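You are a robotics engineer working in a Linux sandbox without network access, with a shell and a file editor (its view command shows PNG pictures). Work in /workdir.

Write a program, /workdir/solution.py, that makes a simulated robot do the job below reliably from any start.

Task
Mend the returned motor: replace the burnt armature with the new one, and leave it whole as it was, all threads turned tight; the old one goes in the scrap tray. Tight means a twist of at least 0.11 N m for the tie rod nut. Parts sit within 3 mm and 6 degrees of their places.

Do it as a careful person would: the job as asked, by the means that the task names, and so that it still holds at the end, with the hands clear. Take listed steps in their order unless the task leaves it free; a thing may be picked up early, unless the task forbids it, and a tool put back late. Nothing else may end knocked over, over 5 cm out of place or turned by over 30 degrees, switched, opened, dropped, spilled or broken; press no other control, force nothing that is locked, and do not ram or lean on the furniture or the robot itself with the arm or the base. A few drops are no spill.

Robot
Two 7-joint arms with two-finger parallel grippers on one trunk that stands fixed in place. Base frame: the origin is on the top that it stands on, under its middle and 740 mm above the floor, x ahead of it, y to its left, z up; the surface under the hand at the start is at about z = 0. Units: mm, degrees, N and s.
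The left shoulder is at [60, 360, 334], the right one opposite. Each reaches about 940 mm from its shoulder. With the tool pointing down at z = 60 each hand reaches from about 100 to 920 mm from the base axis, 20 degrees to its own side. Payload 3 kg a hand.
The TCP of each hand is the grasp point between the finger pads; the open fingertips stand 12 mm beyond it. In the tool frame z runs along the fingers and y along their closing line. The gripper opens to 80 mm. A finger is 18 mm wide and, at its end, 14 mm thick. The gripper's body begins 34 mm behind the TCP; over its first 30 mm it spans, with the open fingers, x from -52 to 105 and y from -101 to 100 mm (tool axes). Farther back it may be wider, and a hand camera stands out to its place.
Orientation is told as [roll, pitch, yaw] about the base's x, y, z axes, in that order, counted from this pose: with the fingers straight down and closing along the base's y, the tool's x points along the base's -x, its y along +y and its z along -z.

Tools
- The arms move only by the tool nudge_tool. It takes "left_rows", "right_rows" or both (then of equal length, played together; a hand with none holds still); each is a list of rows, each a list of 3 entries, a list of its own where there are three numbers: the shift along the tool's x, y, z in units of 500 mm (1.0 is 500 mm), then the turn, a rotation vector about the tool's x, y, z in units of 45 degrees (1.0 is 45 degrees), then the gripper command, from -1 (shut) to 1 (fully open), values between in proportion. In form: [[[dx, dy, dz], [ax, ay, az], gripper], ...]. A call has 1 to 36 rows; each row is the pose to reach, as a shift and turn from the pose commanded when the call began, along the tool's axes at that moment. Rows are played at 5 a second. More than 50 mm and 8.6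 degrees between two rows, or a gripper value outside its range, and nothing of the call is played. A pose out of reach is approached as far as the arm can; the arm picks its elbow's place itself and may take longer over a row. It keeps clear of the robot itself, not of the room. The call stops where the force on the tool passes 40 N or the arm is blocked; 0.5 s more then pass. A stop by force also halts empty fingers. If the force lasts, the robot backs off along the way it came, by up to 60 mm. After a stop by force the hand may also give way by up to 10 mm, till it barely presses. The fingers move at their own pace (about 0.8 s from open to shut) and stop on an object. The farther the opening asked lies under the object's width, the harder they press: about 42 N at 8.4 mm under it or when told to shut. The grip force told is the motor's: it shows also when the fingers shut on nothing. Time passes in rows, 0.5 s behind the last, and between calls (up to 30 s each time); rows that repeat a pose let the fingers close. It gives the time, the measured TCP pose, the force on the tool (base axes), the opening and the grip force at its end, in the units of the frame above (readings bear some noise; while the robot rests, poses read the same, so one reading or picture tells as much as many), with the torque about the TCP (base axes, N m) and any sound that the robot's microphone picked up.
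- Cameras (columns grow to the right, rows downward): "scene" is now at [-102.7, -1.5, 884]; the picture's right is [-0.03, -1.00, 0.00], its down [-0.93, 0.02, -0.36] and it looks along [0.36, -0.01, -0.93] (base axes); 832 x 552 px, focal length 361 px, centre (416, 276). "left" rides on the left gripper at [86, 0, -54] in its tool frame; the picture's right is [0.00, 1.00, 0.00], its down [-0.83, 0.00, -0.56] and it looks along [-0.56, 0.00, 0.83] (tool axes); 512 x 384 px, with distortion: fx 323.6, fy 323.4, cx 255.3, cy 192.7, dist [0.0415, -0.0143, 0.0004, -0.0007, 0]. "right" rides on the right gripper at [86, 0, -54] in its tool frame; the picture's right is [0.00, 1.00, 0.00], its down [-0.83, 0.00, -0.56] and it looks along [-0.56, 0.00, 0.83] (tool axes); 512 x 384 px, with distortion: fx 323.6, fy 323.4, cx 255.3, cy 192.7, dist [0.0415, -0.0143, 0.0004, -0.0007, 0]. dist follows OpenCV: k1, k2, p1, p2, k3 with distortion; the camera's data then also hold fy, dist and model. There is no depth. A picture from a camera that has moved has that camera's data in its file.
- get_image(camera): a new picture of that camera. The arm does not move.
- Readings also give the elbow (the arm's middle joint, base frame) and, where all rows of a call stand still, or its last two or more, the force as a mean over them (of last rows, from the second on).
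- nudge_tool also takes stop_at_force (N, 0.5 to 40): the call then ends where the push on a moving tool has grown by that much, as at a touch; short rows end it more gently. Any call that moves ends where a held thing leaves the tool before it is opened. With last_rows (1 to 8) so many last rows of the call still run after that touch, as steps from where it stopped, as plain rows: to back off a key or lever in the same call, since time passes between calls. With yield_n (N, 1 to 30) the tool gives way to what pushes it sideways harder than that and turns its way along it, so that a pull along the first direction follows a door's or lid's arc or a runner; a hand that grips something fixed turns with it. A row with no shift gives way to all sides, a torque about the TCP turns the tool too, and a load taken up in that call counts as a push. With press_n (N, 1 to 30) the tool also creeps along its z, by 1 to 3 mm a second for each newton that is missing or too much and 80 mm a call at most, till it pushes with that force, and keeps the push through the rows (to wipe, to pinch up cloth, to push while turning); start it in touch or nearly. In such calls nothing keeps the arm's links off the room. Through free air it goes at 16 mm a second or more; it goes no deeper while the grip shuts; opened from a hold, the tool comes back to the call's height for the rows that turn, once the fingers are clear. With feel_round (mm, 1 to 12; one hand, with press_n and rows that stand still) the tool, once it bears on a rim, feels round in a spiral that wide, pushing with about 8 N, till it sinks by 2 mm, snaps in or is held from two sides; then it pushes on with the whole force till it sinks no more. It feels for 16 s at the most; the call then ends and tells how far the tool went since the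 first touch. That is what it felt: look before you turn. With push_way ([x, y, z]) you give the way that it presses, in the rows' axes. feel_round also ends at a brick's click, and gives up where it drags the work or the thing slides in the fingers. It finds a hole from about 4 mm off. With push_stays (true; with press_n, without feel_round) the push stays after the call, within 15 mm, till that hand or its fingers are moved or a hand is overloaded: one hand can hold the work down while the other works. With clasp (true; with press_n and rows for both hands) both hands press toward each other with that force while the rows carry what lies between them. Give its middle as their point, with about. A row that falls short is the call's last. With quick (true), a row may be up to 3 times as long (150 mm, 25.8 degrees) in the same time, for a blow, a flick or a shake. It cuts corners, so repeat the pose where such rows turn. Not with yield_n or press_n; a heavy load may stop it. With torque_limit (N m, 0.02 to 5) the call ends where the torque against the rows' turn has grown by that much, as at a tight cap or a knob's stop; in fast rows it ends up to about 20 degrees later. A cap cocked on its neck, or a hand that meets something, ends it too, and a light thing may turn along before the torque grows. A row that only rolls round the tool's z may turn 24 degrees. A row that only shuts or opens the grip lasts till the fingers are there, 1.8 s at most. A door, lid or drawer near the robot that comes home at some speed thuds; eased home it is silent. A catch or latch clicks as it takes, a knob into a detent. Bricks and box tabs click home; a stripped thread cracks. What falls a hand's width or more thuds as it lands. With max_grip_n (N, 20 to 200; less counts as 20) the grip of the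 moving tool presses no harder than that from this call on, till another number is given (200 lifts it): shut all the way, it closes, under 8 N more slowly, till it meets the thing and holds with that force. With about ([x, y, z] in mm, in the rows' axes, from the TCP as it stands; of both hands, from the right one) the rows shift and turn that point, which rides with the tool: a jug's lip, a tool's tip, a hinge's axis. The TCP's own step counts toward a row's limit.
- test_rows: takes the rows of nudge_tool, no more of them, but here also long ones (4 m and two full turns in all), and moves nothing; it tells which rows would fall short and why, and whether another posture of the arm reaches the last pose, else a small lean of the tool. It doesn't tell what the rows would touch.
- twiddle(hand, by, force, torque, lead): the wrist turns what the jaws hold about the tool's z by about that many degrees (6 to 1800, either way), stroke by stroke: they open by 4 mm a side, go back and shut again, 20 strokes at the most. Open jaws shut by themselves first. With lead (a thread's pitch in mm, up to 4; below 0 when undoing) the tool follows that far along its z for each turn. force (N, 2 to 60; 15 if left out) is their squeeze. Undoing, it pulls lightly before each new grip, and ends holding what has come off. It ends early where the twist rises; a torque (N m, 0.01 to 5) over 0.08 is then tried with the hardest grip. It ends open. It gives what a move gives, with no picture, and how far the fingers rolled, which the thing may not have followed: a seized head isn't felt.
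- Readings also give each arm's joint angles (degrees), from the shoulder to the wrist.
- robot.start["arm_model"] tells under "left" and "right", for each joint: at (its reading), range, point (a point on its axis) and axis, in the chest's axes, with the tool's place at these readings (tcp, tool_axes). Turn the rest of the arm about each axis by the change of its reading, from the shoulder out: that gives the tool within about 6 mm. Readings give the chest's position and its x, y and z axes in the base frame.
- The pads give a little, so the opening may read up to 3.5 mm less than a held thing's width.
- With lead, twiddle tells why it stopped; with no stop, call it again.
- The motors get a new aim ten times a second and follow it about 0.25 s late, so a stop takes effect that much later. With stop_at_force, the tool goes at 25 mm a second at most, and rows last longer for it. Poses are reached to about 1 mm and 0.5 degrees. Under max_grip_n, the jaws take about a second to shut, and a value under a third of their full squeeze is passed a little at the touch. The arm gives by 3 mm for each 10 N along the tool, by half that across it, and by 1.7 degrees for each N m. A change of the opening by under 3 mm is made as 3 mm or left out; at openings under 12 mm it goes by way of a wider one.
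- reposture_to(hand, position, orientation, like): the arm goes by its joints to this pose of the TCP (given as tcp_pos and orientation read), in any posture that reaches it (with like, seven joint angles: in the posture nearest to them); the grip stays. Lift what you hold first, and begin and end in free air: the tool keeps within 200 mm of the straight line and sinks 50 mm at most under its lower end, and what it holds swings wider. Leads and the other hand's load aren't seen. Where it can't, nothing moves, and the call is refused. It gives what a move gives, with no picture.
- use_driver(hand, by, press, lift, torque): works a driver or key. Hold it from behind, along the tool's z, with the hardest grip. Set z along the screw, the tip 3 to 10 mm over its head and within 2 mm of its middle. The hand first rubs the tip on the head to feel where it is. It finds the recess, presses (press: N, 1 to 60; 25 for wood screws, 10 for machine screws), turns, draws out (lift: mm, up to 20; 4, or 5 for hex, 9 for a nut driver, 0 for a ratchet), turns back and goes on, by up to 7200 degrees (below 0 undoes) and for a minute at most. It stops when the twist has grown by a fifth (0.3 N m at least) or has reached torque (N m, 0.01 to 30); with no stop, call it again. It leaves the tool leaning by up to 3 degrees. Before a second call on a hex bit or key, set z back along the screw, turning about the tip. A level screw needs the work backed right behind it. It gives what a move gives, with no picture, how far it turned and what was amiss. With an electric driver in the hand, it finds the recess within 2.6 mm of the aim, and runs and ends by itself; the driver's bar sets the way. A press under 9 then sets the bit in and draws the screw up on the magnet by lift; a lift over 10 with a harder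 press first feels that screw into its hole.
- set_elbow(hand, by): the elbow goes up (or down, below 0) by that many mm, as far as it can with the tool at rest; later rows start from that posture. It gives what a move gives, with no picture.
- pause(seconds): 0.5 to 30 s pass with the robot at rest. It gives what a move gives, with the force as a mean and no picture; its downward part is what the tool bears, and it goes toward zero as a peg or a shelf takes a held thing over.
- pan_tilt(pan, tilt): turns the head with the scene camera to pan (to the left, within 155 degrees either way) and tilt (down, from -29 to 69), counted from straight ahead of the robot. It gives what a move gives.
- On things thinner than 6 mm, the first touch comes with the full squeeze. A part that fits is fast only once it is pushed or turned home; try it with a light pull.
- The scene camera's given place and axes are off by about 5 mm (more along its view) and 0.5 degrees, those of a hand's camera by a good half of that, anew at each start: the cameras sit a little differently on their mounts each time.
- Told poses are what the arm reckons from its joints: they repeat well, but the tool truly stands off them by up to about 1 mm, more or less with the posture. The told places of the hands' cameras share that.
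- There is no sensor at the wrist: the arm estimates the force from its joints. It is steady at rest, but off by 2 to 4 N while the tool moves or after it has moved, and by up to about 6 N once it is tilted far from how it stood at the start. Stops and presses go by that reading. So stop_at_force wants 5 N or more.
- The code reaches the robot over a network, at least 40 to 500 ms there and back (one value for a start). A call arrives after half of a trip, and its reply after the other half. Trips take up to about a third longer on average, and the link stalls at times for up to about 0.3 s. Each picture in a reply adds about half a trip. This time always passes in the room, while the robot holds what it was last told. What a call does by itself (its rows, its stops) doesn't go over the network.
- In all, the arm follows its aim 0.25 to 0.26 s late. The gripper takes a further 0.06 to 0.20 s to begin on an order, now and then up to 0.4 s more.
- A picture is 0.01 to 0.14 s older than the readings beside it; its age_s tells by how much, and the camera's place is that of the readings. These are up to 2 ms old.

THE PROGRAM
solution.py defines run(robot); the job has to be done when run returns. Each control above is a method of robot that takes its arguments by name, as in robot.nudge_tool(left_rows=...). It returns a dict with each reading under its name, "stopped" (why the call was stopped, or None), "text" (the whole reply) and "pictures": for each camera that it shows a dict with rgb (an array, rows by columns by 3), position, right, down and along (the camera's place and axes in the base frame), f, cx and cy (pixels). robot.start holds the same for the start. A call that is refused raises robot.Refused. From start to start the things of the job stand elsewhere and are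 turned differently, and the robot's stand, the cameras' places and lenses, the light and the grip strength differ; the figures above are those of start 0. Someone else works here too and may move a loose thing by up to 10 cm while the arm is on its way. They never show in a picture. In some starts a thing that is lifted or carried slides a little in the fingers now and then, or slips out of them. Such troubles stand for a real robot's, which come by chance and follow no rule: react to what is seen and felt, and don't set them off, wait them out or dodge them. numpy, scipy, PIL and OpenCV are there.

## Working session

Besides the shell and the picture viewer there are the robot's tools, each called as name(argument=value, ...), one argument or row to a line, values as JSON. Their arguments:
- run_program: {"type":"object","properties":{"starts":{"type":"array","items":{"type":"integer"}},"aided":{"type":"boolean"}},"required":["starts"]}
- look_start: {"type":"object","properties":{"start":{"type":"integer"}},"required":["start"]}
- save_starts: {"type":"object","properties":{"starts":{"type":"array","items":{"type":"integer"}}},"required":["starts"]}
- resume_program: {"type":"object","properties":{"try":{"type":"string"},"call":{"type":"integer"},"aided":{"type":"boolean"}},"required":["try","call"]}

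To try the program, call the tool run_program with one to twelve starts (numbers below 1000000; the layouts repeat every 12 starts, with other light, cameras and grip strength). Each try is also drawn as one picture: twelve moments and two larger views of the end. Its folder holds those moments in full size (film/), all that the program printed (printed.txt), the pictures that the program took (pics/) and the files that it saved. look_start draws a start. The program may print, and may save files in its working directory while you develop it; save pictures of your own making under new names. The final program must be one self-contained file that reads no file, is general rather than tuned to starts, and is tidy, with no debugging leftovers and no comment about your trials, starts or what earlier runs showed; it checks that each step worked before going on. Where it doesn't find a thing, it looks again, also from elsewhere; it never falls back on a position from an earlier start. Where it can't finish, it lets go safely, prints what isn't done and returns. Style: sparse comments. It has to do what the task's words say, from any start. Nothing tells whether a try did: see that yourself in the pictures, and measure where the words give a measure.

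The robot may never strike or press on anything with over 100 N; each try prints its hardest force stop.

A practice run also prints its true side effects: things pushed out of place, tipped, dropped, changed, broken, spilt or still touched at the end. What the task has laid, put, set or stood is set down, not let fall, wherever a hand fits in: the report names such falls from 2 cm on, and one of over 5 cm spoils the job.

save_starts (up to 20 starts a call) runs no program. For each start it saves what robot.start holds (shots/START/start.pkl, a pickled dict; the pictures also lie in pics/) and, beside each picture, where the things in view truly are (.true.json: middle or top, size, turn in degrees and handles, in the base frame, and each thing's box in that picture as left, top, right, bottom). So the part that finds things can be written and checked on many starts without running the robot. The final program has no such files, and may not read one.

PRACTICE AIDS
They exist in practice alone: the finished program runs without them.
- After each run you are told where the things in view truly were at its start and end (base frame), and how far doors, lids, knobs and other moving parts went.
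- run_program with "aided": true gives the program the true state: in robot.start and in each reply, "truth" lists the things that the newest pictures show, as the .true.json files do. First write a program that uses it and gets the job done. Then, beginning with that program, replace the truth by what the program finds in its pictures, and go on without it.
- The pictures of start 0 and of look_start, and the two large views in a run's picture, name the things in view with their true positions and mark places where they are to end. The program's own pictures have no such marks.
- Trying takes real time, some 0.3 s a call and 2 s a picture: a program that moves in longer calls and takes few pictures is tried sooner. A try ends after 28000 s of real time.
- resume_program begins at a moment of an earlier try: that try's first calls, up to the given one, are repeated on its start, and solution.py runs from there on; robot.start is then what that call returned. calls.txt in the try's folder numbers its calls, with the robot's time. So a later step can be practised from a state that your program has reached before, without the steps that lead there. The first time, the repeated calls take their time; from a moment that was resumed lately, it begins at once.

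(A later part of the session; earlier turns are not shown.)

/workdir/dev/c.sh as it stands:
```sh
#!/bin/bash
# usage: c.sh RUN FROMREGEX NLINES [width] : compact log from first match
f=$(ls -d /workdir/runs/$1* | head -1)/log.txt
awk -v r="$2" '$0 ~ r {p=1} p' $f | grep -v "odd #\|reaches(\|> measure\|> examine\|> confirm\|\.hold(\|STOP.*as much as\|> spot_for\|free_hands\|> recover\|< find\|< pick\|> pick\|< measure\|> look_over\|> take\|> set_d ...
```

run_program(
  starts=[204,205,206,207,208,209,210,211,212,213,214,215],
  aided=true,
)

```text
start 204: the program ran to its end; ended at 2370 s after 1226 calls; force stops 0; side effects: rm armature on the floor; picture: runs/070_start204/film.png
truly, at the start (base frame, mm): motor housing middle [210.0, 0.0, 76.0], turned -90.0 degrees; new armature middle [131.0, -195.0, 15.0], turned -110.0 degrees; brush ring middle [210.0, 0.0, 82.0], turned -90.0 degrees; end shield middle [210.0, 0.0, 101.0], turned -90.0 degrees; tie rod nut middle [210.0, 31.0, 122.0], turned -90.0 degrees; tie rod nut middle [210.0, -31.0, 122.0], turned -90.0 degrees; scrap tray top [304.0, 300.0, 4.0], turned -63.0 degrees; returned motor leaflet middle [400.0, -90.0, 133.0], turned -89.0 degrees; parts bin middle [545.0, 520.0, 35.0], turned -90.0 degrees; scrap tray middle [304.0, 300.0, 15.0], turned -63.0 degrees
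truly, at the end (base frame, mm): motor housing middle [209.0, 0.0, 76.0], turned -90.0 degrees; brush ring middle [472.0, 290.0, 6.0], turned 60.0 degrees; rear bearing middle [200.0, -123.0, 4.0], turned -60.0 degrees; end shield middle [307.0, 278.0, 18.0], turned -23.0 degrees; tie rod nut middle [269.0, 138.0, 7.0], turned -137.0 degrees; tie rod nut middle [208.0, 101.0, 7.0], turned -158.0 degrees; burnt armature middle [328.0, 325.0, 19.0], turned 35.0 degrees; scrap tray top [302.0, 300.0, 4.0], turned -65.0 degrees
Trouble in "lay the new armature ready": the armature slipped out of the left hand
Trouble in "take off the second nut": the second nut slipped out of the left hand
Trouble in "take off the shield": the shield slipped out of the left hand
Trouble in "take out the old armature": the old armature slipped out of the left hand
Trouble in "scrap the old armature": the old armature slipped out of the right hand
Trouble in "fit the armature": the armature slipped out of the right hand
Trouble in "fit the armature": the armature is not on the motor
Trouble in "fit the armature": the armature is not on the motor
Trouble in "fit the armature": the armature is not on the motor
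Trouble in "fit the armature": the armature is not on the motor
Trouble in "fit the armature": the armature is not on the motor
Trouble in "fit the armature": the armature is not on the motor
Trouble in "fit the armature": the armature is not on the motor
Trouble in "fit the armature": the armature is not on the motor
Trouble in "fit the armature": the armature is not on the motor
Not done: fit the armature

start 205: the program ran to its end; ended at 958 s after 570 calls; force stops 0; side effects: none; picture: runs/070_start205/film.png
truly, at the start (base frame, mm): motor housing middle [210.0, -150.0, 76.0], turned -90.0 degrees; new armature middle [317.0, -256.0, 15.0], turned 134.0 degrees; brush ring middle [210.0, -150.0, 82.0], turned -90.0 degrees; end shield middle [210.0, -150.0, 101.0], turned -90.0 degrees; tie rod nut middle [210.0, -119.0, 122.0], turned -90.0 degrees; tie rod nut middle [210.0, -181.0, 122.0], turned -90.0 degrees; scrap tray top [251.0, 192.0, 4.0], turned -104.0 degrees; returned motor leaflet middle [504.0, -189.0, 133.0], turned -86.0 degrees; parts bin middle [545.0, -670.0, 35.0], turned -90.0 degrees; scrap tray middle [251.0, 192.0, 15.0], turned -104.0 degrees
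truly, at the end (base frame, mm): motor housing middle [210.0, -150.0, 76.0], turned -89.0 degrees; new armature middle [210.0, -149.0, 64.0], turned 140.0 degrees; brush ring middle [205.0, 12.0, 6.0], turned -92.0 degrees; end shield middle [278.0, 224.0, 18.0], turned -46.0 degrees; tie rod nut middle [304.0, -126.0, 7.0], turned 85.0 degrees; tie rod nut middle [292.0, 42.0, 7.0], turned 176.0 degrees; burnt armature middle [238.0, 172.0, 21.0], turned -84.0 degrees; scrap tray top [251.0, 192.0, 4.0], turned -104.0 degrees; returned motor leaflet middle [504.0, -189.0, 133.0], turned -86.0 degrees; scrap tray middle [251.0, 192.0, 15.0], turned -104.0 degrees
Trouble in "take off the shield": the shield slipped out of the left hand
Trouble in "take off the shield": the left hand fell short of its aim
The motor is mended and the burnt armature is in the scrap tray.

start 206: the program ran to its end; ended at 981 s after 1202 calls; force stops 0; side effects: none; picture: runs/070_start206/film.png
truly, at the start (base frame, mm): motor housing middle [210.0, -150.0, 76.0], turned -90.0 degrees; new armature middle [332.0, -263.0, 15.0], turned 130.0 degrees; brush ring middle [210.0, -150.0, 82.0], turned -90.0 degrees; end shield middle [210.0, -150.0, 101.0], turned -90.0 degrees; tie rod nut middle [210.0, -119.0, 122.0], turned -90.0 degrees; tie rod nut middle [210.0, -181.0, 122.0], turned -90.0 degrees; scrap tray top [204.0, 197.0, 4.0], turned -124.0 degrees; returned motor leaflet middle [501.0, -91.0, 133.0], turned -91.0 degrees; parts bin middle [545.0, -670.0, 35.0], turned -90.0 degrees
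truly, at the end (base frame, mm): motor housing middle [210.0, -150.0, 76.0], turned -90.0 degrees; new armature middle [219.0, 425.0, 15.0], turned -37.0 degrees; brush ring middle [210.0, -150.0, 82.0], turned -90.0 degrees; end shield middle [210.0, -150.0, 101.0], turned -90.0 degrees; tie rod nut middle [210.0, -119.0, 122.0], turned -90.0 degrees; tie rod nut middle [210.0, -181.0, 122.0], turned -90.0 degrees; scrap tray top [204.0, 197.0, 4.0], turned -124.0 degrees
Trouble in "lay the new armature ready": the armature slipped out of the left hand
Trouble in "lay the new armature ready": the armature is lost
Trouble in "lay the new armature ready": the left hand has no room at the armature
Trouble in "lay the new armature ready": the left hand has no room at the armature
Trouble in "lay the new armature ready": the left hand has no room at the armature
Trouble in "lay the new armature ready": the left hand has no room at the armature
Trouble in "lay the new armature ready": the left hand has no room at the armature
Trouble in "lay the new armature ready": the left hand has no room at the armature
Trouble in "lay the new armature ready": the left hand has no room at the armature
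Trouble in "lay the new armature ready": the left hand has no room at the armature
Not done: lay the new armature ready, take off the first nut, take off the second nut, take off the shield, take out the old armature, take off the bearing, take off the spacer, take off the ring, scrap the old armature, fit the armature

start 207: the program ran to its end; ended at 1946 s after 1467 calls; force stops 0; side effects: none; picture: runs/070_start207/film.png
truly, at the start (base frame, mm): motor housing middle [210.0, -150.0, 76.0], turned -90.0 degrees; new armature middle [324.0, -341.0, 15.0], turned -110.0 degrees; brush ring middle [210.0, -150.0, 82.0], turned -90.0 degrees; end shield middle [210.0, -150.0, 101.0], turned -90.0 degrees; tie rod nut middle [210.0, -119.0, 122.0], turned -90.0 degrees; tie rod nut middle [210.0, -181.0, 122.0], turned -90.0 degrees; scrap tray top [216.0, 120.0, 4.0], turned -80.0 degrees; parts bin middle [545.0, -670.0, 35.0], turned -90.0 degrees; returned motor leaflet middle [493.0, -195.0, 133.0], turned -88.0 degrees
truly, at the end (base frame, mm): motor housing middle [211.0, -151.0, 76.0], turned -90.0 degrees; new armature middle [355.0, 110.0, 15.0], turned 57.0 degrees; brush ring middle [391.0, 157.0, 22.0], turned -159.0 degrees; brass spacer middle [386.0, 153.0, 14.0], turned -159.0 degrees; rear bearing middle [389.0, 146.0, 15.0], turned -161.0 degrees; end shield middle [330.0, -234.0, 14.0], turned 0.0 degrees; burnt armature middle [374.0, 185.0, 15.0], turned -159.0 degrees; scrap tray top [216.0, 120.0, 4.0], turned -80.0 degrees
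Trouble in "lay the new armature ready": the armature slipped out of the left hand
Trouble in "take out the old armature": the old armature slipped out of the left hand
Trouble in "take out the old armature": the right hand closed to 44 mm on a thing of 30 mm
Trouble in "take off the bearing": the right hand has no room at the old armature
Trouble in "take off the bearing": the right hand has no room at the old armature
Trouble in "take off the bearing": the right hand has no room at the old armature
Trouble in "take off the bearing": the right hand has no room at the old armature
Trouble in "take off the bearing": the right hand has no room at the old armature
Trouble in "take off the bearing": the right hand has no room at the old armature
Trouble in "take off the bearing": the right hand has no room at the old armature
Trouble in "take off the bearing": the right hand has no room at the old armature
Trouble in "take off the bearing": the right hand has no room at the old armature
Trouble in "take off the bearing": the right hand has no room at the old armature
Not done: take off the bearing, take off the spacer, take off the ring, scrap the old armature, fit the armature

start 208: the program ran to its end; ended at 1126 s after 470 calls; force stops 0; side effects: none; picture: runs/070_start208/film.png
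truly, at the start (base frame, mm): motor housing middle [210.0, -150.0, 76.0], turned -90.0 degrees; new armature middle [95.0, -142.0, 15.0], turned -74.0 degrees; brush ring middle [210.0, -150.0, 82.0], turned -90.0 degrees; end shield middle [210.0, -150.0, 101.0], turned -90.0 degrees; tie rod nut middle [210.0, -119.0, 122.0], turned -90.0 degrees; tie rod nut middle [210.0, -181.0, 122.0], turned -90.0 degrees; scrap tray top [246.0, 179.0, 4.0], turned -76.0 degrees; returned motor leaflet middle [461.0, -218.0, 133.0], turned -74.0 degrees; parts bin middle [545.0, -670.0, 35.0], turned -90.0 degrees
truly, at the end (base frame, mm): new armature middle [211.0, -149.0, 64.0], turned -46.0 degrees; brush ring middle [198.0, -16.0, 6.0], turned -111.0 degrees; brass spacer middle [399.0, 210.0, 4.0], turned 61.0 degrees; rear bearing middle [328.0, -329.0, 4.0], turned 1.0 degrees; end shield middle [292.0, 30.0, 14.0], turned -58.0 degrees; tie rod nut middle [171.0, 78.0, 7.0], turned -64.0 degrees; burnt armature middle [260.0, 185.0, 19.0], turned 9.0 degrees; scrap tray top [256.0, 182.0, 4.0], turned -81.0 degrees; returned motor leaflet middle [461.0, -218.0, 133.0], turned -74.0 degrees; scrap tray middle [256.0, 182.0, 15.0], turned -81.0 degrees
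Trouble in "lay the new armature ready": the armature slipped out of the left hand
Trouble in "take out the old armature": the old armature slipped out of the left hand
The motor is mended and the burnt armature is in the scrap tray.

start 209: the program ran to its end; ended at 1016 s after 494 calls; force stops 0; side effects: none; picture: runs/070_start209/film.png
truly, at the start (base frame, mm): motor housing middle [210.0, -150.0, 76.0], turned -90.0 degrees; new armature middle [340.0, -311.0, 15.0], turned 48.0 degrees; brush ring middle [210.0, -150.0, 82.0], turned -90.0 degrees; end shield middle [210.0, -150.0, 101.0], turned -90.0 degrees; tie rod nut middle [210.0, -119.0, 122.0], turned -90.0 degrees; tie rod nut middle [210.0, -181.0, 122.0], turned -90.0 degrees; scrap tray top [158.0, 88.0, 4.0], turned -89.0 degrees; returned motor leaflet middle [510.0, -77.0, 133.0], turned -93.0 degrees; parts bin middle [545.0, -670.0, 35.0], turned -90.0 degrees
truly, at the end (base frame, mm): motor housing middle [210.0, -150.0, 76.0], turned -89.0 degrees; new armature middle [210.0, -150.0, 64.0], turned 120.0 degrees; brush ring middle [285.0, 79.0, 6.0], turned -179.0 degrees; brass spacer middle [196.0, -43.0, 4.0], turned -105.0 degrees; rear bearing middle [364.0, -76.0, 4.0], turned 0.0 degrees; tie rod nut middle [304.0, -137.0, 7.0], turned 113.0 degrees; burnt armature middle [158.0, 90.0, 19.0], turned 2.0 degrees; scrap tray top [158.0, 88.0, 4.0], turned -88.0 degrees; scrap tray middle [158.0, 88.0, 15.0], turned -88.0 degrees; returned motor leaflet middle [510.0, -77.0, 133.0], turned -93.0 degrees
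Trouble in "lay the new armature ready": the armature seems to have moved
Trouble in "lay the new armature ready": the armature slipped out of the left hand
Trouble in "lay the new armature ready": the armature slipped out of the left hand
Trouble in "lay the new armature ready": the armature seems to have moved
The motor is mended and the burnt armature is in the scrap tray.

start 210: the program ran to its end; ended at 1021 s after 647 calls; force stops 0; side effects: none; picture: runs/070_start210/film.png
truly, at the start (base frame, mm): motor housing middle [210.0, -150.0, 76.0], turned -90.0 degrees; new armature middle [275.0, -271.0, 15.0], turned 137.0 degrees; brush ring middle [210.0, -150.0, 82.0], turned -90.0 degrees; end shield middle [210.0, -150.0, 101.0], turned -90.0 degrees; tie rod nut middle [210.0, -119.0, 122.0], turned -90.0 degrees; tie rod nut middle [210.0, -181.0, 122.0], turned -90.0 degrees; scrap tray top [181.0, 173.0, 4.0], turned -105.0 degrees; returned motor leaflet middle [491.0, -31.0, 133.0], turned -86.0 degrees; parts bin middle [545.0, -670.0, 35.0], turned -90.0 degrees
truly, at the end (base frame, mm): motor housing middle [210.0, -150.0, 76.0], turned -91.0 degrees; new armature middle [210.0, -150.0, 64.0], turned -169.0 degrees; brush ring middle [361.0, -331.0, 6.0], turned -180.0 degrees; brass spacer middle [268.0, 53.0, 4.0], turned -90.0 degrees; tie rod nut middle [304.0, -127.0, 7.0], turned 129.0 degrees; tie rod nut middle [207.0, -19.0, 7.0], turned -167.0 degrees; burnt armature middle [176.0, 152.0, 19.0], turned -15.0 degrees; scrap tray top [181.0, 173.0, 4.0], turned -105.0 degrees; returned motor leaflet middle [491.0, -31.0, 133.0], turned -86.0 degrees; scrap tray middle [181.0, 173.0, 15.0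], turned -105.0 degrees
The motor is mended and the burnt armature is in the scrap tray.

start 211: the program ran to its end; ended at 1032 s after 492 calls; force stops 0; side effects: none; picture: runs/070_start211/film.png
truly, at the start (base frame, mm): motor housing middle [210.0, 50.0, 76.0], turned -90.0 degrees; new armature middle [236.0, -38.0, 15.0], turned -162.0 degrees; brush ring middle [210.0, 50.0, 82.0], turned -90.0 degrees; end shield middle [210.0, 50.0, 101.0], turned -90.0 degrees; tie rod nut middle [210.0, 81.0, 122.0], turned -90.0 degrees; tie rod nut middle [210.0, 19.0, 122.0], turned -90.0 degrees; scrap tray top [321.0, 361.0, 4.0], turned -87.0 degrees; returned motor leaflet middle [457.0, -4.0, 133.0], turned -78.0 degrees; scrap tray middle [321.0, 361.0, 15.0], turned -87.0 degrees; parts bin middle [545.0, 570.0, 35.0], turned -90.0 degrees
truly, at the end (base frame, mm): motor housing middle [209.0, 50.0, 76.0], turned -90.0 degrees; new armature middle [209.0, 50.0, 64.0], turned 101.0 degrees; brush ring middle [159.0, -102.0, 6.0], turned -59.0 degrees; rear bearing middle [328.0, -151.0, 4.0], turned 0.0 degrees; tie rod nut middle [304.0, -42.0, 7.0], turned -65.0 degrees; tie rod nut middle [220.0, -67.0, 7.0], turned 61.0 degrees; returned motor leaflet middle [457.0, -4.0, 133.0], turned -78.0 degrees; scrap tray middle [319.0, 360.0, 15.0], turned -88.0 degrees
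Trouble in "lay the new armature ready": the armature slipped out of the left hand
Trouble in "take off the shield": the shield slipped out of the left hand
The motor is mended and the burnt armature is in the scrap tray.

start 212: the program ran to its end; ended at 952 s after 449 calls; force stops 0; side effects: none; picture: runs/070_start212/film.png
truly, at the start (base frame, mm): motor housing middle [210.0, -150.0, 76.0], turned -90.0 degrees; new armature middle [276.0, -41.0, 15.0], turned -62.0 degrees; brush ring middle [210.0, -150.0, 82.0], turned -90.0 degrees; end shield middle [210.0, -150.0, 101.0], turned -90.0 degrees; tie rod nut middle [210.0, -119.0, 122.0], turned -90.0 degrees; tie rod nut middle [210.0, -181.0, 122.0], turned -90.0 degrees; scrap tray top [254.0, 181.0, 4.0], turned -68.0 degrees; returned motor leaflet middle [471.0, -270.0, 133.0], turned -78.0 degrees; parts bin middle [545.0, -670.0, 35.0], turned -90.0 degrees; scrap tray middle [254.0, 181.0, 15.0], turned -68.0 degrees
truly, at the end (base frame, mm): new armature middle [211.0, -150.0, 64.0], turned -139.0 degrees; brush ring middle [399.0, 67.0, 6.0], turned 150.0 degrees; brass spacer middle [329.0, -19.0, 4.0], turned -59.0 degrees; end shield middle [399.0, 174.0, 14.0], turned -149.0 degrees; tie rod nut middle [195.0, -30.0, 7.0], turned -178.0 degrees; tie rod nut middle [195.0, 42.0, 7.0], turned -52.0 degrees; burnt armature middle [255.0, 180.0, 19.0], turned -156.0 degrees; scrap tray top [254.0, 181.0, 4.0], turned -68.0 degrees; returned motor leaflet middle [471.0, -270.0, 133.0], turned -78.0 degrees; scrap tray middle [254.0, 181.0, 15.0], turned -68.0 degrees
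Trouble in "lay the new armature ready": the armature slipped out of the left hand
Trouble in "take out the old armature": the old armature slipped out of the left hand
The motor is mended and the burnt armature is in the scrap tray.

start 213: the program ran to its end; ended at 1027 s after 713 calls; force stops 0; side effects: none; picture: runs/070_start213/film.png
truly, at the start (base frame, mm): motor housing middle [210.0, -150.0, 76.0], turned -90.0 degrees; new armature middle [244.0, -267.0, 15.0], turned -96.0 degrees; brush ring middle [210.0, -150.0, 82.0], turned -90.0 degrees; end shield middle [210.0, -150.0, 101.0], turned -90.0 degrees; tie rod nut middle [210.0, -119.0, 122.0], turned -90.0 degrees; tie rod nut middle [210.0, -181.0, 122.0], turned -90.0 degrees; scrap tray top [177.0, 139.0, 4.0], turned -106.0 degrees; returned motor leaflet middle [472.0, -79.0, 133.0], turned -81.0 degrees; parts bin middle [545.0, -670.0, 35.0], turned -90.0 degrees; scrap tray middle [177.0, 139.0, 15.0], turned -106.0 degrees
truly, at the end (base frame, mm): motor housing middle [209.0, -150.0, 76.0], turned -90.0 degrees; brush ring middle [261.0, -10.0, 6.0], turned -150.0 degrees; brass spacer middle [196.0, -45.0, 4.0], turned -90.0 degrees; rear bearing middle [350.0, -330.0, 4.0], turned 0.0 degrees; end shield middle [329.0, -235.0, 14.0], turned 0.0 degrees; tie rod nut middle [304.0, -67.0, 7.0], turned -64.0 degrees; burnt armature middle [177.0, 143.0, 19.0], turned -106.0 degrees; scrap tray top [177.0, 139.0, 4.0], turned -106.0 degrees; returned motor leaflet middle [472.0, -79.0, 133.0], turned -81.0 degrees; scrap tray middle [177.0, 139.0, 15.0], turned -106.0 degrees
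The motor is mended and the burnt armature is in the scrap tray.

start 214: the program ran to its end; ended at 1067 s after 528 calls; force stops 0; side effects: none; picture: runs/070_start214/film.png
truly, at the start (base frame, mm): motor housing middle [210.0, -150.0, 76.0], turned -90.0 degrees; new armature middle [99.0, -171.0, 15.0], turned 165.0 degrees; brush ring middle [210.0, -150.0, 82.0], turned -90.0 degrees; end shield middle [210.0, -150.0, 101.0], turned -90.0 degrees; tie rod nut middle [210.0, -119.0, 122.0], turned -90.0 degrees; tie rod nut middle [210.0, -181.0, 122.0], turned -90.0 degrees; scrap tray top [203.0, 109.0, 4.0], turned -98.0 degrees; returned motor leaflet middle [447.0, -253.0, 133.0], turned -96.0 degrees
truly, at the end (base frame, mm): new armature middle [210.0, -150.0, 64.0], turned -120.0 degrees; brush ring middle [311.0, -32.0, 6.0], turned 0.0 degrees; brass spacer middle [435.0, 79.0, 4.0], turned -83.0 degrees; rear bearing middle [313.0, 135.0, 4.0], turned -52.0 degrees; end shield middle [212.0, 112.0, 18.0], turned -152.0 degrees; burnt armature middle [196.0, 89.0, 46.0], turned -6.0 degrees; scrap tray top [198.0, 111.0, 4.0], turned -97.0 degrees; returned motor leaflet middle [447.0, -253.0, 133.0], turned -96.0 degrees; scrap tray middle [198.0, 111.0, 15.0], turned -97.0 degrees
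Trouble in "lay the new armature ready": the armature slipped out of the left hand
Trouble in "lay the new armature ready": the armature slipped out of the left hand
Trouble in "take off the shield": the shield slipped out of the left hand
Trouble in "take out the old armature": the old armature slipped out of the left hand
Trouble in "scrap the old armature": the right hand has no room at the tray
The motor is mended and the burnt armature is in the scrap tray.

start 215: the program ran to its end; ended at 2675 s after 1500 calls; force stops 0; side effects: none; picture: runs/070_start215/film.png
truly, at the start (base frame, mm): motor housing middle [210.0, -50.0, 76.0], turned -90.0 degrees; new armature middle [299.0, -141.0, 15.0], turned 100.0 degrees; brush ring middle [210.0, -50.0, 82.0], turned -90.0 degrees; end shield middle [210.0, -50.0, 101.0], turned -90.0 degrees; tie rod nut middle [210.0, -19.0, 122.0], turned -90.0 degrees; tie rod nut middle [210.0, -81.0, 122.0], turned -90.0 degrees; scrap tray top [135.0, 157.0, 4.0], turned -77.0 degrees; returned motor leaflet middle [522.0, 32.0, 133.0], turned -89.0 degrees; parts bin middle [545.0, 470.0, 35.0], turned -90.0 degrees
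truly, at the end (base frame, mm): motor housing middle [210.0, -51.0, 76.0], turned -90.0 degrees; new armature middle [127.0, 206.0, 19.0], turned 126.0 degrees; brush ring middle [360.0, -30.0, 6.0], turned -31.0 degrees; rear bearing middle [363.0, -198.0, 4.0], turned 0.0 degrees; end shield middle [293.0, 79.0, 14.0], turned -30.0 degrees; tie rod nut middle [363.0, 43.0, 7.0], turned -63.0 degrees; tie rod nut middle [388.0, -90.0, 7.0], turned -54.0 degrees; burnt armature middle [147.0, 141.0, 19.0], turned 13.0 degrees; scrap tray top [135.0, 158.0, 4.0], turned -77.0 degrees
Trouble in "take out the old armature": the right hand closed to 44 mm on a thing of 30 mm
Trouble in "take out the old armature": the right hand closed to 44 mm on a thing of 30 mm
Trouble in "take out the old armature": the right hand closed to 44 mm on a thing of 30 mm
Trouble in "fit the armature": the armature slipped out of the right hand
Trouble in "fit the armature": the armature is not on the motor
Trouble in "fit the armature": the armature is not on the motor
Trouble in "fit the armature": the armature is not on the motor
Trouble in "fit the armature": the armature is not on the motor
Trouble in "fit the armature": the armature is not on the motor
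Trouble in "fit the armature": the armature is not on the motor
Trouble in "fit the armature": the armature is not on the motor
Trouble in "fit the armature": the armature is not on the motor
Trouble in "fit the armature": the armature is not on the motor
Not done: fit the armature
```

```bash
cd /workdir; for s in 204 207 215; do echo "== $s"; grep -E "####" runs/070_start$s/log.txt | sed 's/^ *//' | cut -c1-110; done; echo; dev/c.sh 070_start215 "STEP 5" 44 175
```

```text
== 204
#### DROP armature left [312. 293.  74.]
#### DROP shield left [312. 287.  96.]
#### DROP old armature left [208.  -1. 148.]
== 207
#### DROP armature left [217. 114. 104.]
#### DROP old armature left [ 210. -150.  151.]
== 215
#### DROP old armature left [210. -50. 116.]
#### DROP armature right [107. 186.  82.]

 ==== STEP 5 take out the old armature after call 289 t 346
 > hand_over_old()
 > probe(bearing)
 > touch([209.92 -50.64 160. ] -90.05 8 103.20 7.00)
 edge_out(L) 
 L.feel([209.92 -50.64 115.3 ] 7.00 1.50) -> True | #293 t358 p[210.6 -51.8 122.3] ypr[-89.7 0. -0.3] gap 8.2/0 j[56 12 -2 -18]
 < touch -> 110.20 
 < probe -> 103.20 
 > grip_at([209.92 -50.64 108.7 ] -90.05 33)
 L.feel([209.92 -50.64 108.7 ]) -> False | #298 t366 p[209.9 -50.7 108.6] ypr[-90.2 -0.1 0.2] gap 33.3/0 j[55 13 -4 -16]
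 < grip_at -> L 
 L.close_on(19) | #299 t367 p[209.9 -50.6 108.6] ypr[-90.2 0. 0.2] gap 17.5/31 j[55 13 -4 -16]
 #### DROP old armature left [210. -50. 116.]
 edge_out(L) 
 > present()
 R.reposture([400. -460. 380.] -90) | #308 t384 p[399.5 -459.9 379.8] ypr[-89.8 -0.2 0.3] gap 52/0 j[-16 0 0 73]
 R.feel([320. 98.19 349.15]) -> False | #313 t402 p[319.6 98.3 349.1] ypr[-90. 115. -0.2] gap 52/0 j[32 12 140 17]
 !! R.close_on(30) the right hand closed to 44 mm on a thing of 30 mm | #314 t403 p[320.4 98.7 349.1] ypr[-90. 115. -0.2] gap 43.9/31 j[32 12 140 17]
 !! hand_over_old() the right hand closed to 44 mm on a thing of 30 mm 
 ==== STEP 5 take out the old armature after call 315 t 404.3
 > hand_over_old()
 > present()
 !! R.close_on(30) the right hand closed to 44 mm on a thing of 30 mm | #318 t408 p[319.4 98.6 349.1] ypr[-89.9 115. -0.3] gap 43.8/30 j[32 12 140 17]
 !! hand_over_old() the right hand closed to 44 mm on a thing of 30 mm 
 ==== STEP 5 take out the old armature after call 319 t 408.8
 > hand_over_old()
 > present()
 !! R.close_on(30) the right hand closed to 44 mm on a thing of 30 mm | #322 t412 p[319.4 98.6 349. ] ypr[-89.9 115. -0.3] gap 43.6/30 j[32 12 140 17]
 !! hand_over_old() the right hand closed to 44 mm on a thing of 30 mm 
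 ==== STEP 5 take out the old armature after call 323 t 413.4
 > hand_over_old()
 > present()
 R.close_on(30) | #326 t417 p[319.7 98.7 348.9] ypr[-90. 114.9 -0.2] gap 29.1/31 j[32 12 139 17]
 ==== STEP 6 take off the bearing after call 326 t 416.6
 > strip(bearing 102)
 > park(L)
 edge_out(L) 
 < spot_for -> Fit(10.67 [364. -198. 0.] 0) 
 edge_out(L) 
 L.feel([364. -198. 13.]) -> True | #338 t455 p[363.2 -198. 15.7] ypr[0. -0.1 0.1] gap 17.2/31 j[57 3 -4 64]
 L.release(35) | #339 t456 p[363.4 -197.9 14.7] ypr[0. -0.1 0.1] gap 35.2/0 j[57 3 -4 64]
 ==== STEP 7 take off the spacer after call 340 t 457.3
 > strip(spacer 94)
 > present()
```

```bash
cd /workdir && dev/c.sh 070_start207 "DROP old" 75 165 | grep -v "edge_out\|truth tie\|truth scrap\|truth end\|truth motor"
```

```text
 #### DROP old armature left [210. -150. 151.]
 !! hand_over_old() the old armature slipped out of the left hand 
 > regain(old armature [209.7 -150.4 0. ])
 !! regain(old armature [209.7 -150.4 0. ]) it may have fallen back into the motor 
 ==== STEP 5 take out the old armature after call 231 t 497.8
 > hand_over_old()
 > probe(bearing)
 > touch([209.56 -150.6 160. ] -89.97 8 103.20 7.00)
 L.feel([209.56 -150.6 115.3 ] 7.00 1.50) -> True | #235 t504 p[210.3 -150.9 150.9] ypr[-89.9 0.1 -0.1] gap 8/0 j[86 -12 5 -20]
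 < touch -> 138.80 {'old armature': 'unclear'}
 < probe -> 131.80 {'old armature': 'unclear'}
 > grip_at([209.56 -150.6 137.3 ] -89.97 33)
 L.feel([209.56 -150.6 137.3 ]) -> False | #240 t512 p[208.6 -150.9 136.7] ypr[-89.9 0.1 -0.1] gap 33.1/0 j[85 -11 5 -20]
 < grip_at -> L {'old armature': 'unclear'}
 L.close_on(19) | #241 t514 p[208.7 -150.9 136.3] ypr[-89.9 0.1 -0.1] gap 17.5/38 j[85 -11 5 -20]
 > present()
 R.reposture([400. -460. 380.] -90) | #247 t530 p[400.1 -460. 380. ] ypr[-90. 0.2 0.2] gap 52.1/0 j[-16 0 0 73]
 R.feel([320. 98.19 349.15]) -> False | #252 t548 p[319.7 98.3 349.3] ypr[-90.2 114.8 -0.1] gap 52.1/0 j[33 12 140 17]
 !! R.close_on(30) the right hand closed to 44 mm on a thing of 30 mm | #253 t550 p[319.8 98.2 349.2] ypr[-90.2 114.8 -0.1] gap 43.7/38 j[32 12 140 17]
 !! hand_over_old() the right hand closed to 44 mm on a thing of 30 mm 
 > regain(old armature [209.7 -150.4 0. ])
 > find(old armature True)
 > view_of([209.7 -150.4 0. ])
 R.reposture([10. -920. 400.]) | #262 t575 p[9.4 -920.3 400.2] ypr[-50.1 0. 0.3] gap 57.8/0 j[-86 -8 0 -45]
 L.look() -> | #265 t583 p[251.9 -186.9 245.2] ypr[-40.4 24.9 0.2] gap 17.5/38 j[79 -14 16 19]
 truth brush ring [247, -181, 208] yaw -40 tilt 40
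 truth brass spacer [248, -182, 231] yaw -43 tilt 25
 truth rear bearing [250, -184, 238] yaw -43 tilt 25
 truth burnt armature [237, -173, 200] yaw -43 tilt 24
 < view_of -> ( [209.7 -150.4 0. ] 200) {'old armature': 'unclear'}
 search(BURNT [209.7 -150.4 0. ] 200 ) -> Fit(0.27 [303.36 -182.46 0. ] 341.2) 
 > view_of([209.7 -150.4 0. ] True)
 L.look() -> | #268 t588 p[213.4 -142.8 251.7] ypr[-120.1 9.8 0.1] gap 17.5/38 j[80 -5 -7 -40]
 truth brush ring [213, -145, 215] yaw -120 tilt 25
 truth brass spacer [215, -141, 237] yaw -123 tilt 10
 truth rear bearing [215, -141, 244] yaw -122 tilt 10
 truth burnt armature [218, -136, 203] yaw -122 tilt 9
 < view_of -> ( [209.7 -150.4 0. ] 200) {'old armature': 'unclear'}
 search(BURNT [209.7 -150.4 0. ] 200 ) -> Fit(0.34 [396.89 -348.03 0. ] 271.6) 
 L.reposture([10. 920. 400.]) | #272 t604 p[9.8 920.1 400. ] ypr[50. -0.2 -0.1] gap 17.5/38 j[-82 -12 0 -45]
 R.reposture([400. -460. 380.]) | #275 t608 p[399.7 -459.3 379.7] ypr[28.8 0. -0.2] gap 57.8/0 j[-17 0 0 -45]
 R.look() -> | #278 t611 p[418.6 -347.3 146.1] ypr[-0.2 9.9 0.1] gap 57.8/0 j[-15 18 4 -1]
 truth brush ring [15, 927, 364] yaw 50 tilt 15
 truth brass spacer [10, 920, 385] yaw 48 tilt 1
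 truth rear bearing [9, 920, 392] yaw 48 tilt 0
 truth burnt armature [10, 920, 351] yaw 48 tilt 1
 search(BURNT [396.89 -348.03 0. ] 110 ) -> Fit(0.05 [401.48 -355.18 0. ] 92.1) 
 < look_over -> (None None) {'old armature': 'unclear'}
 search(BURNT [209.7 -150.4 0. ] 200 ) -> Fit(0.37 [395.55 -275.53 0. ] 90) 
 R.reposture([10. -920. 400.]) | #281 t619 p[10.8 -919.7 400.3] ypr[-49.9 0.1 0.1] gap 57.8/0 j[-86 -8 0 -45]
 L.reposture([400. 460. 380.]) | #284 t624 p[400. 459.5 379.9] ypr[-28.5 -0.1 0. ] gap 17.5/38 j[-17 0 0 -45]
 L.reposture([270. -60. 330.]) | #285 t627 p[269.6 -60.5 330.3] ypr[-108.5 -0. -0.1] gap 17.5/38 j[61 1 0 -45]
 L.look() -> | #288 t632 p[343.2 -256.7 134.9] ypr[160.3 24.9 0.1] gap 17.5/38 j[65 1 -41 -98]
 truth brush ring [351, -258, 98] yaw 161 tilt 40
 truth brass spacer [349, -258, 121] yaw 158 tilt 24
 truth rear bearing [347, -257, 128] yaw 158 tilt 25
 truth burnt armature [362, -262, 90] yaw 158 tilt 24
 search(BURNT [395.55 -275.53 0. ] 110 ) -> Fit(0.45 [405.03 -380.37 0. ] 272.2) 
 L.look() -> | #291 t636 p[352.9 -360.3 205.2] ypr[160. 25. 0.] gap 17.5/38 j[65 7 -33 -108]
 truth brush ring [360, -362, 168] yaw 161 tilt 40
 truth brass spacer [359, -362, 191] yaw 158 tilt 25
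```

```bash
cd /workdir && wc -l src/*.py
```

```text
  283 src/1_shapes.py
  284 src/2_arm.py
  294 src/3_bench.py
  880 src/4_job.py
 1741 total
```

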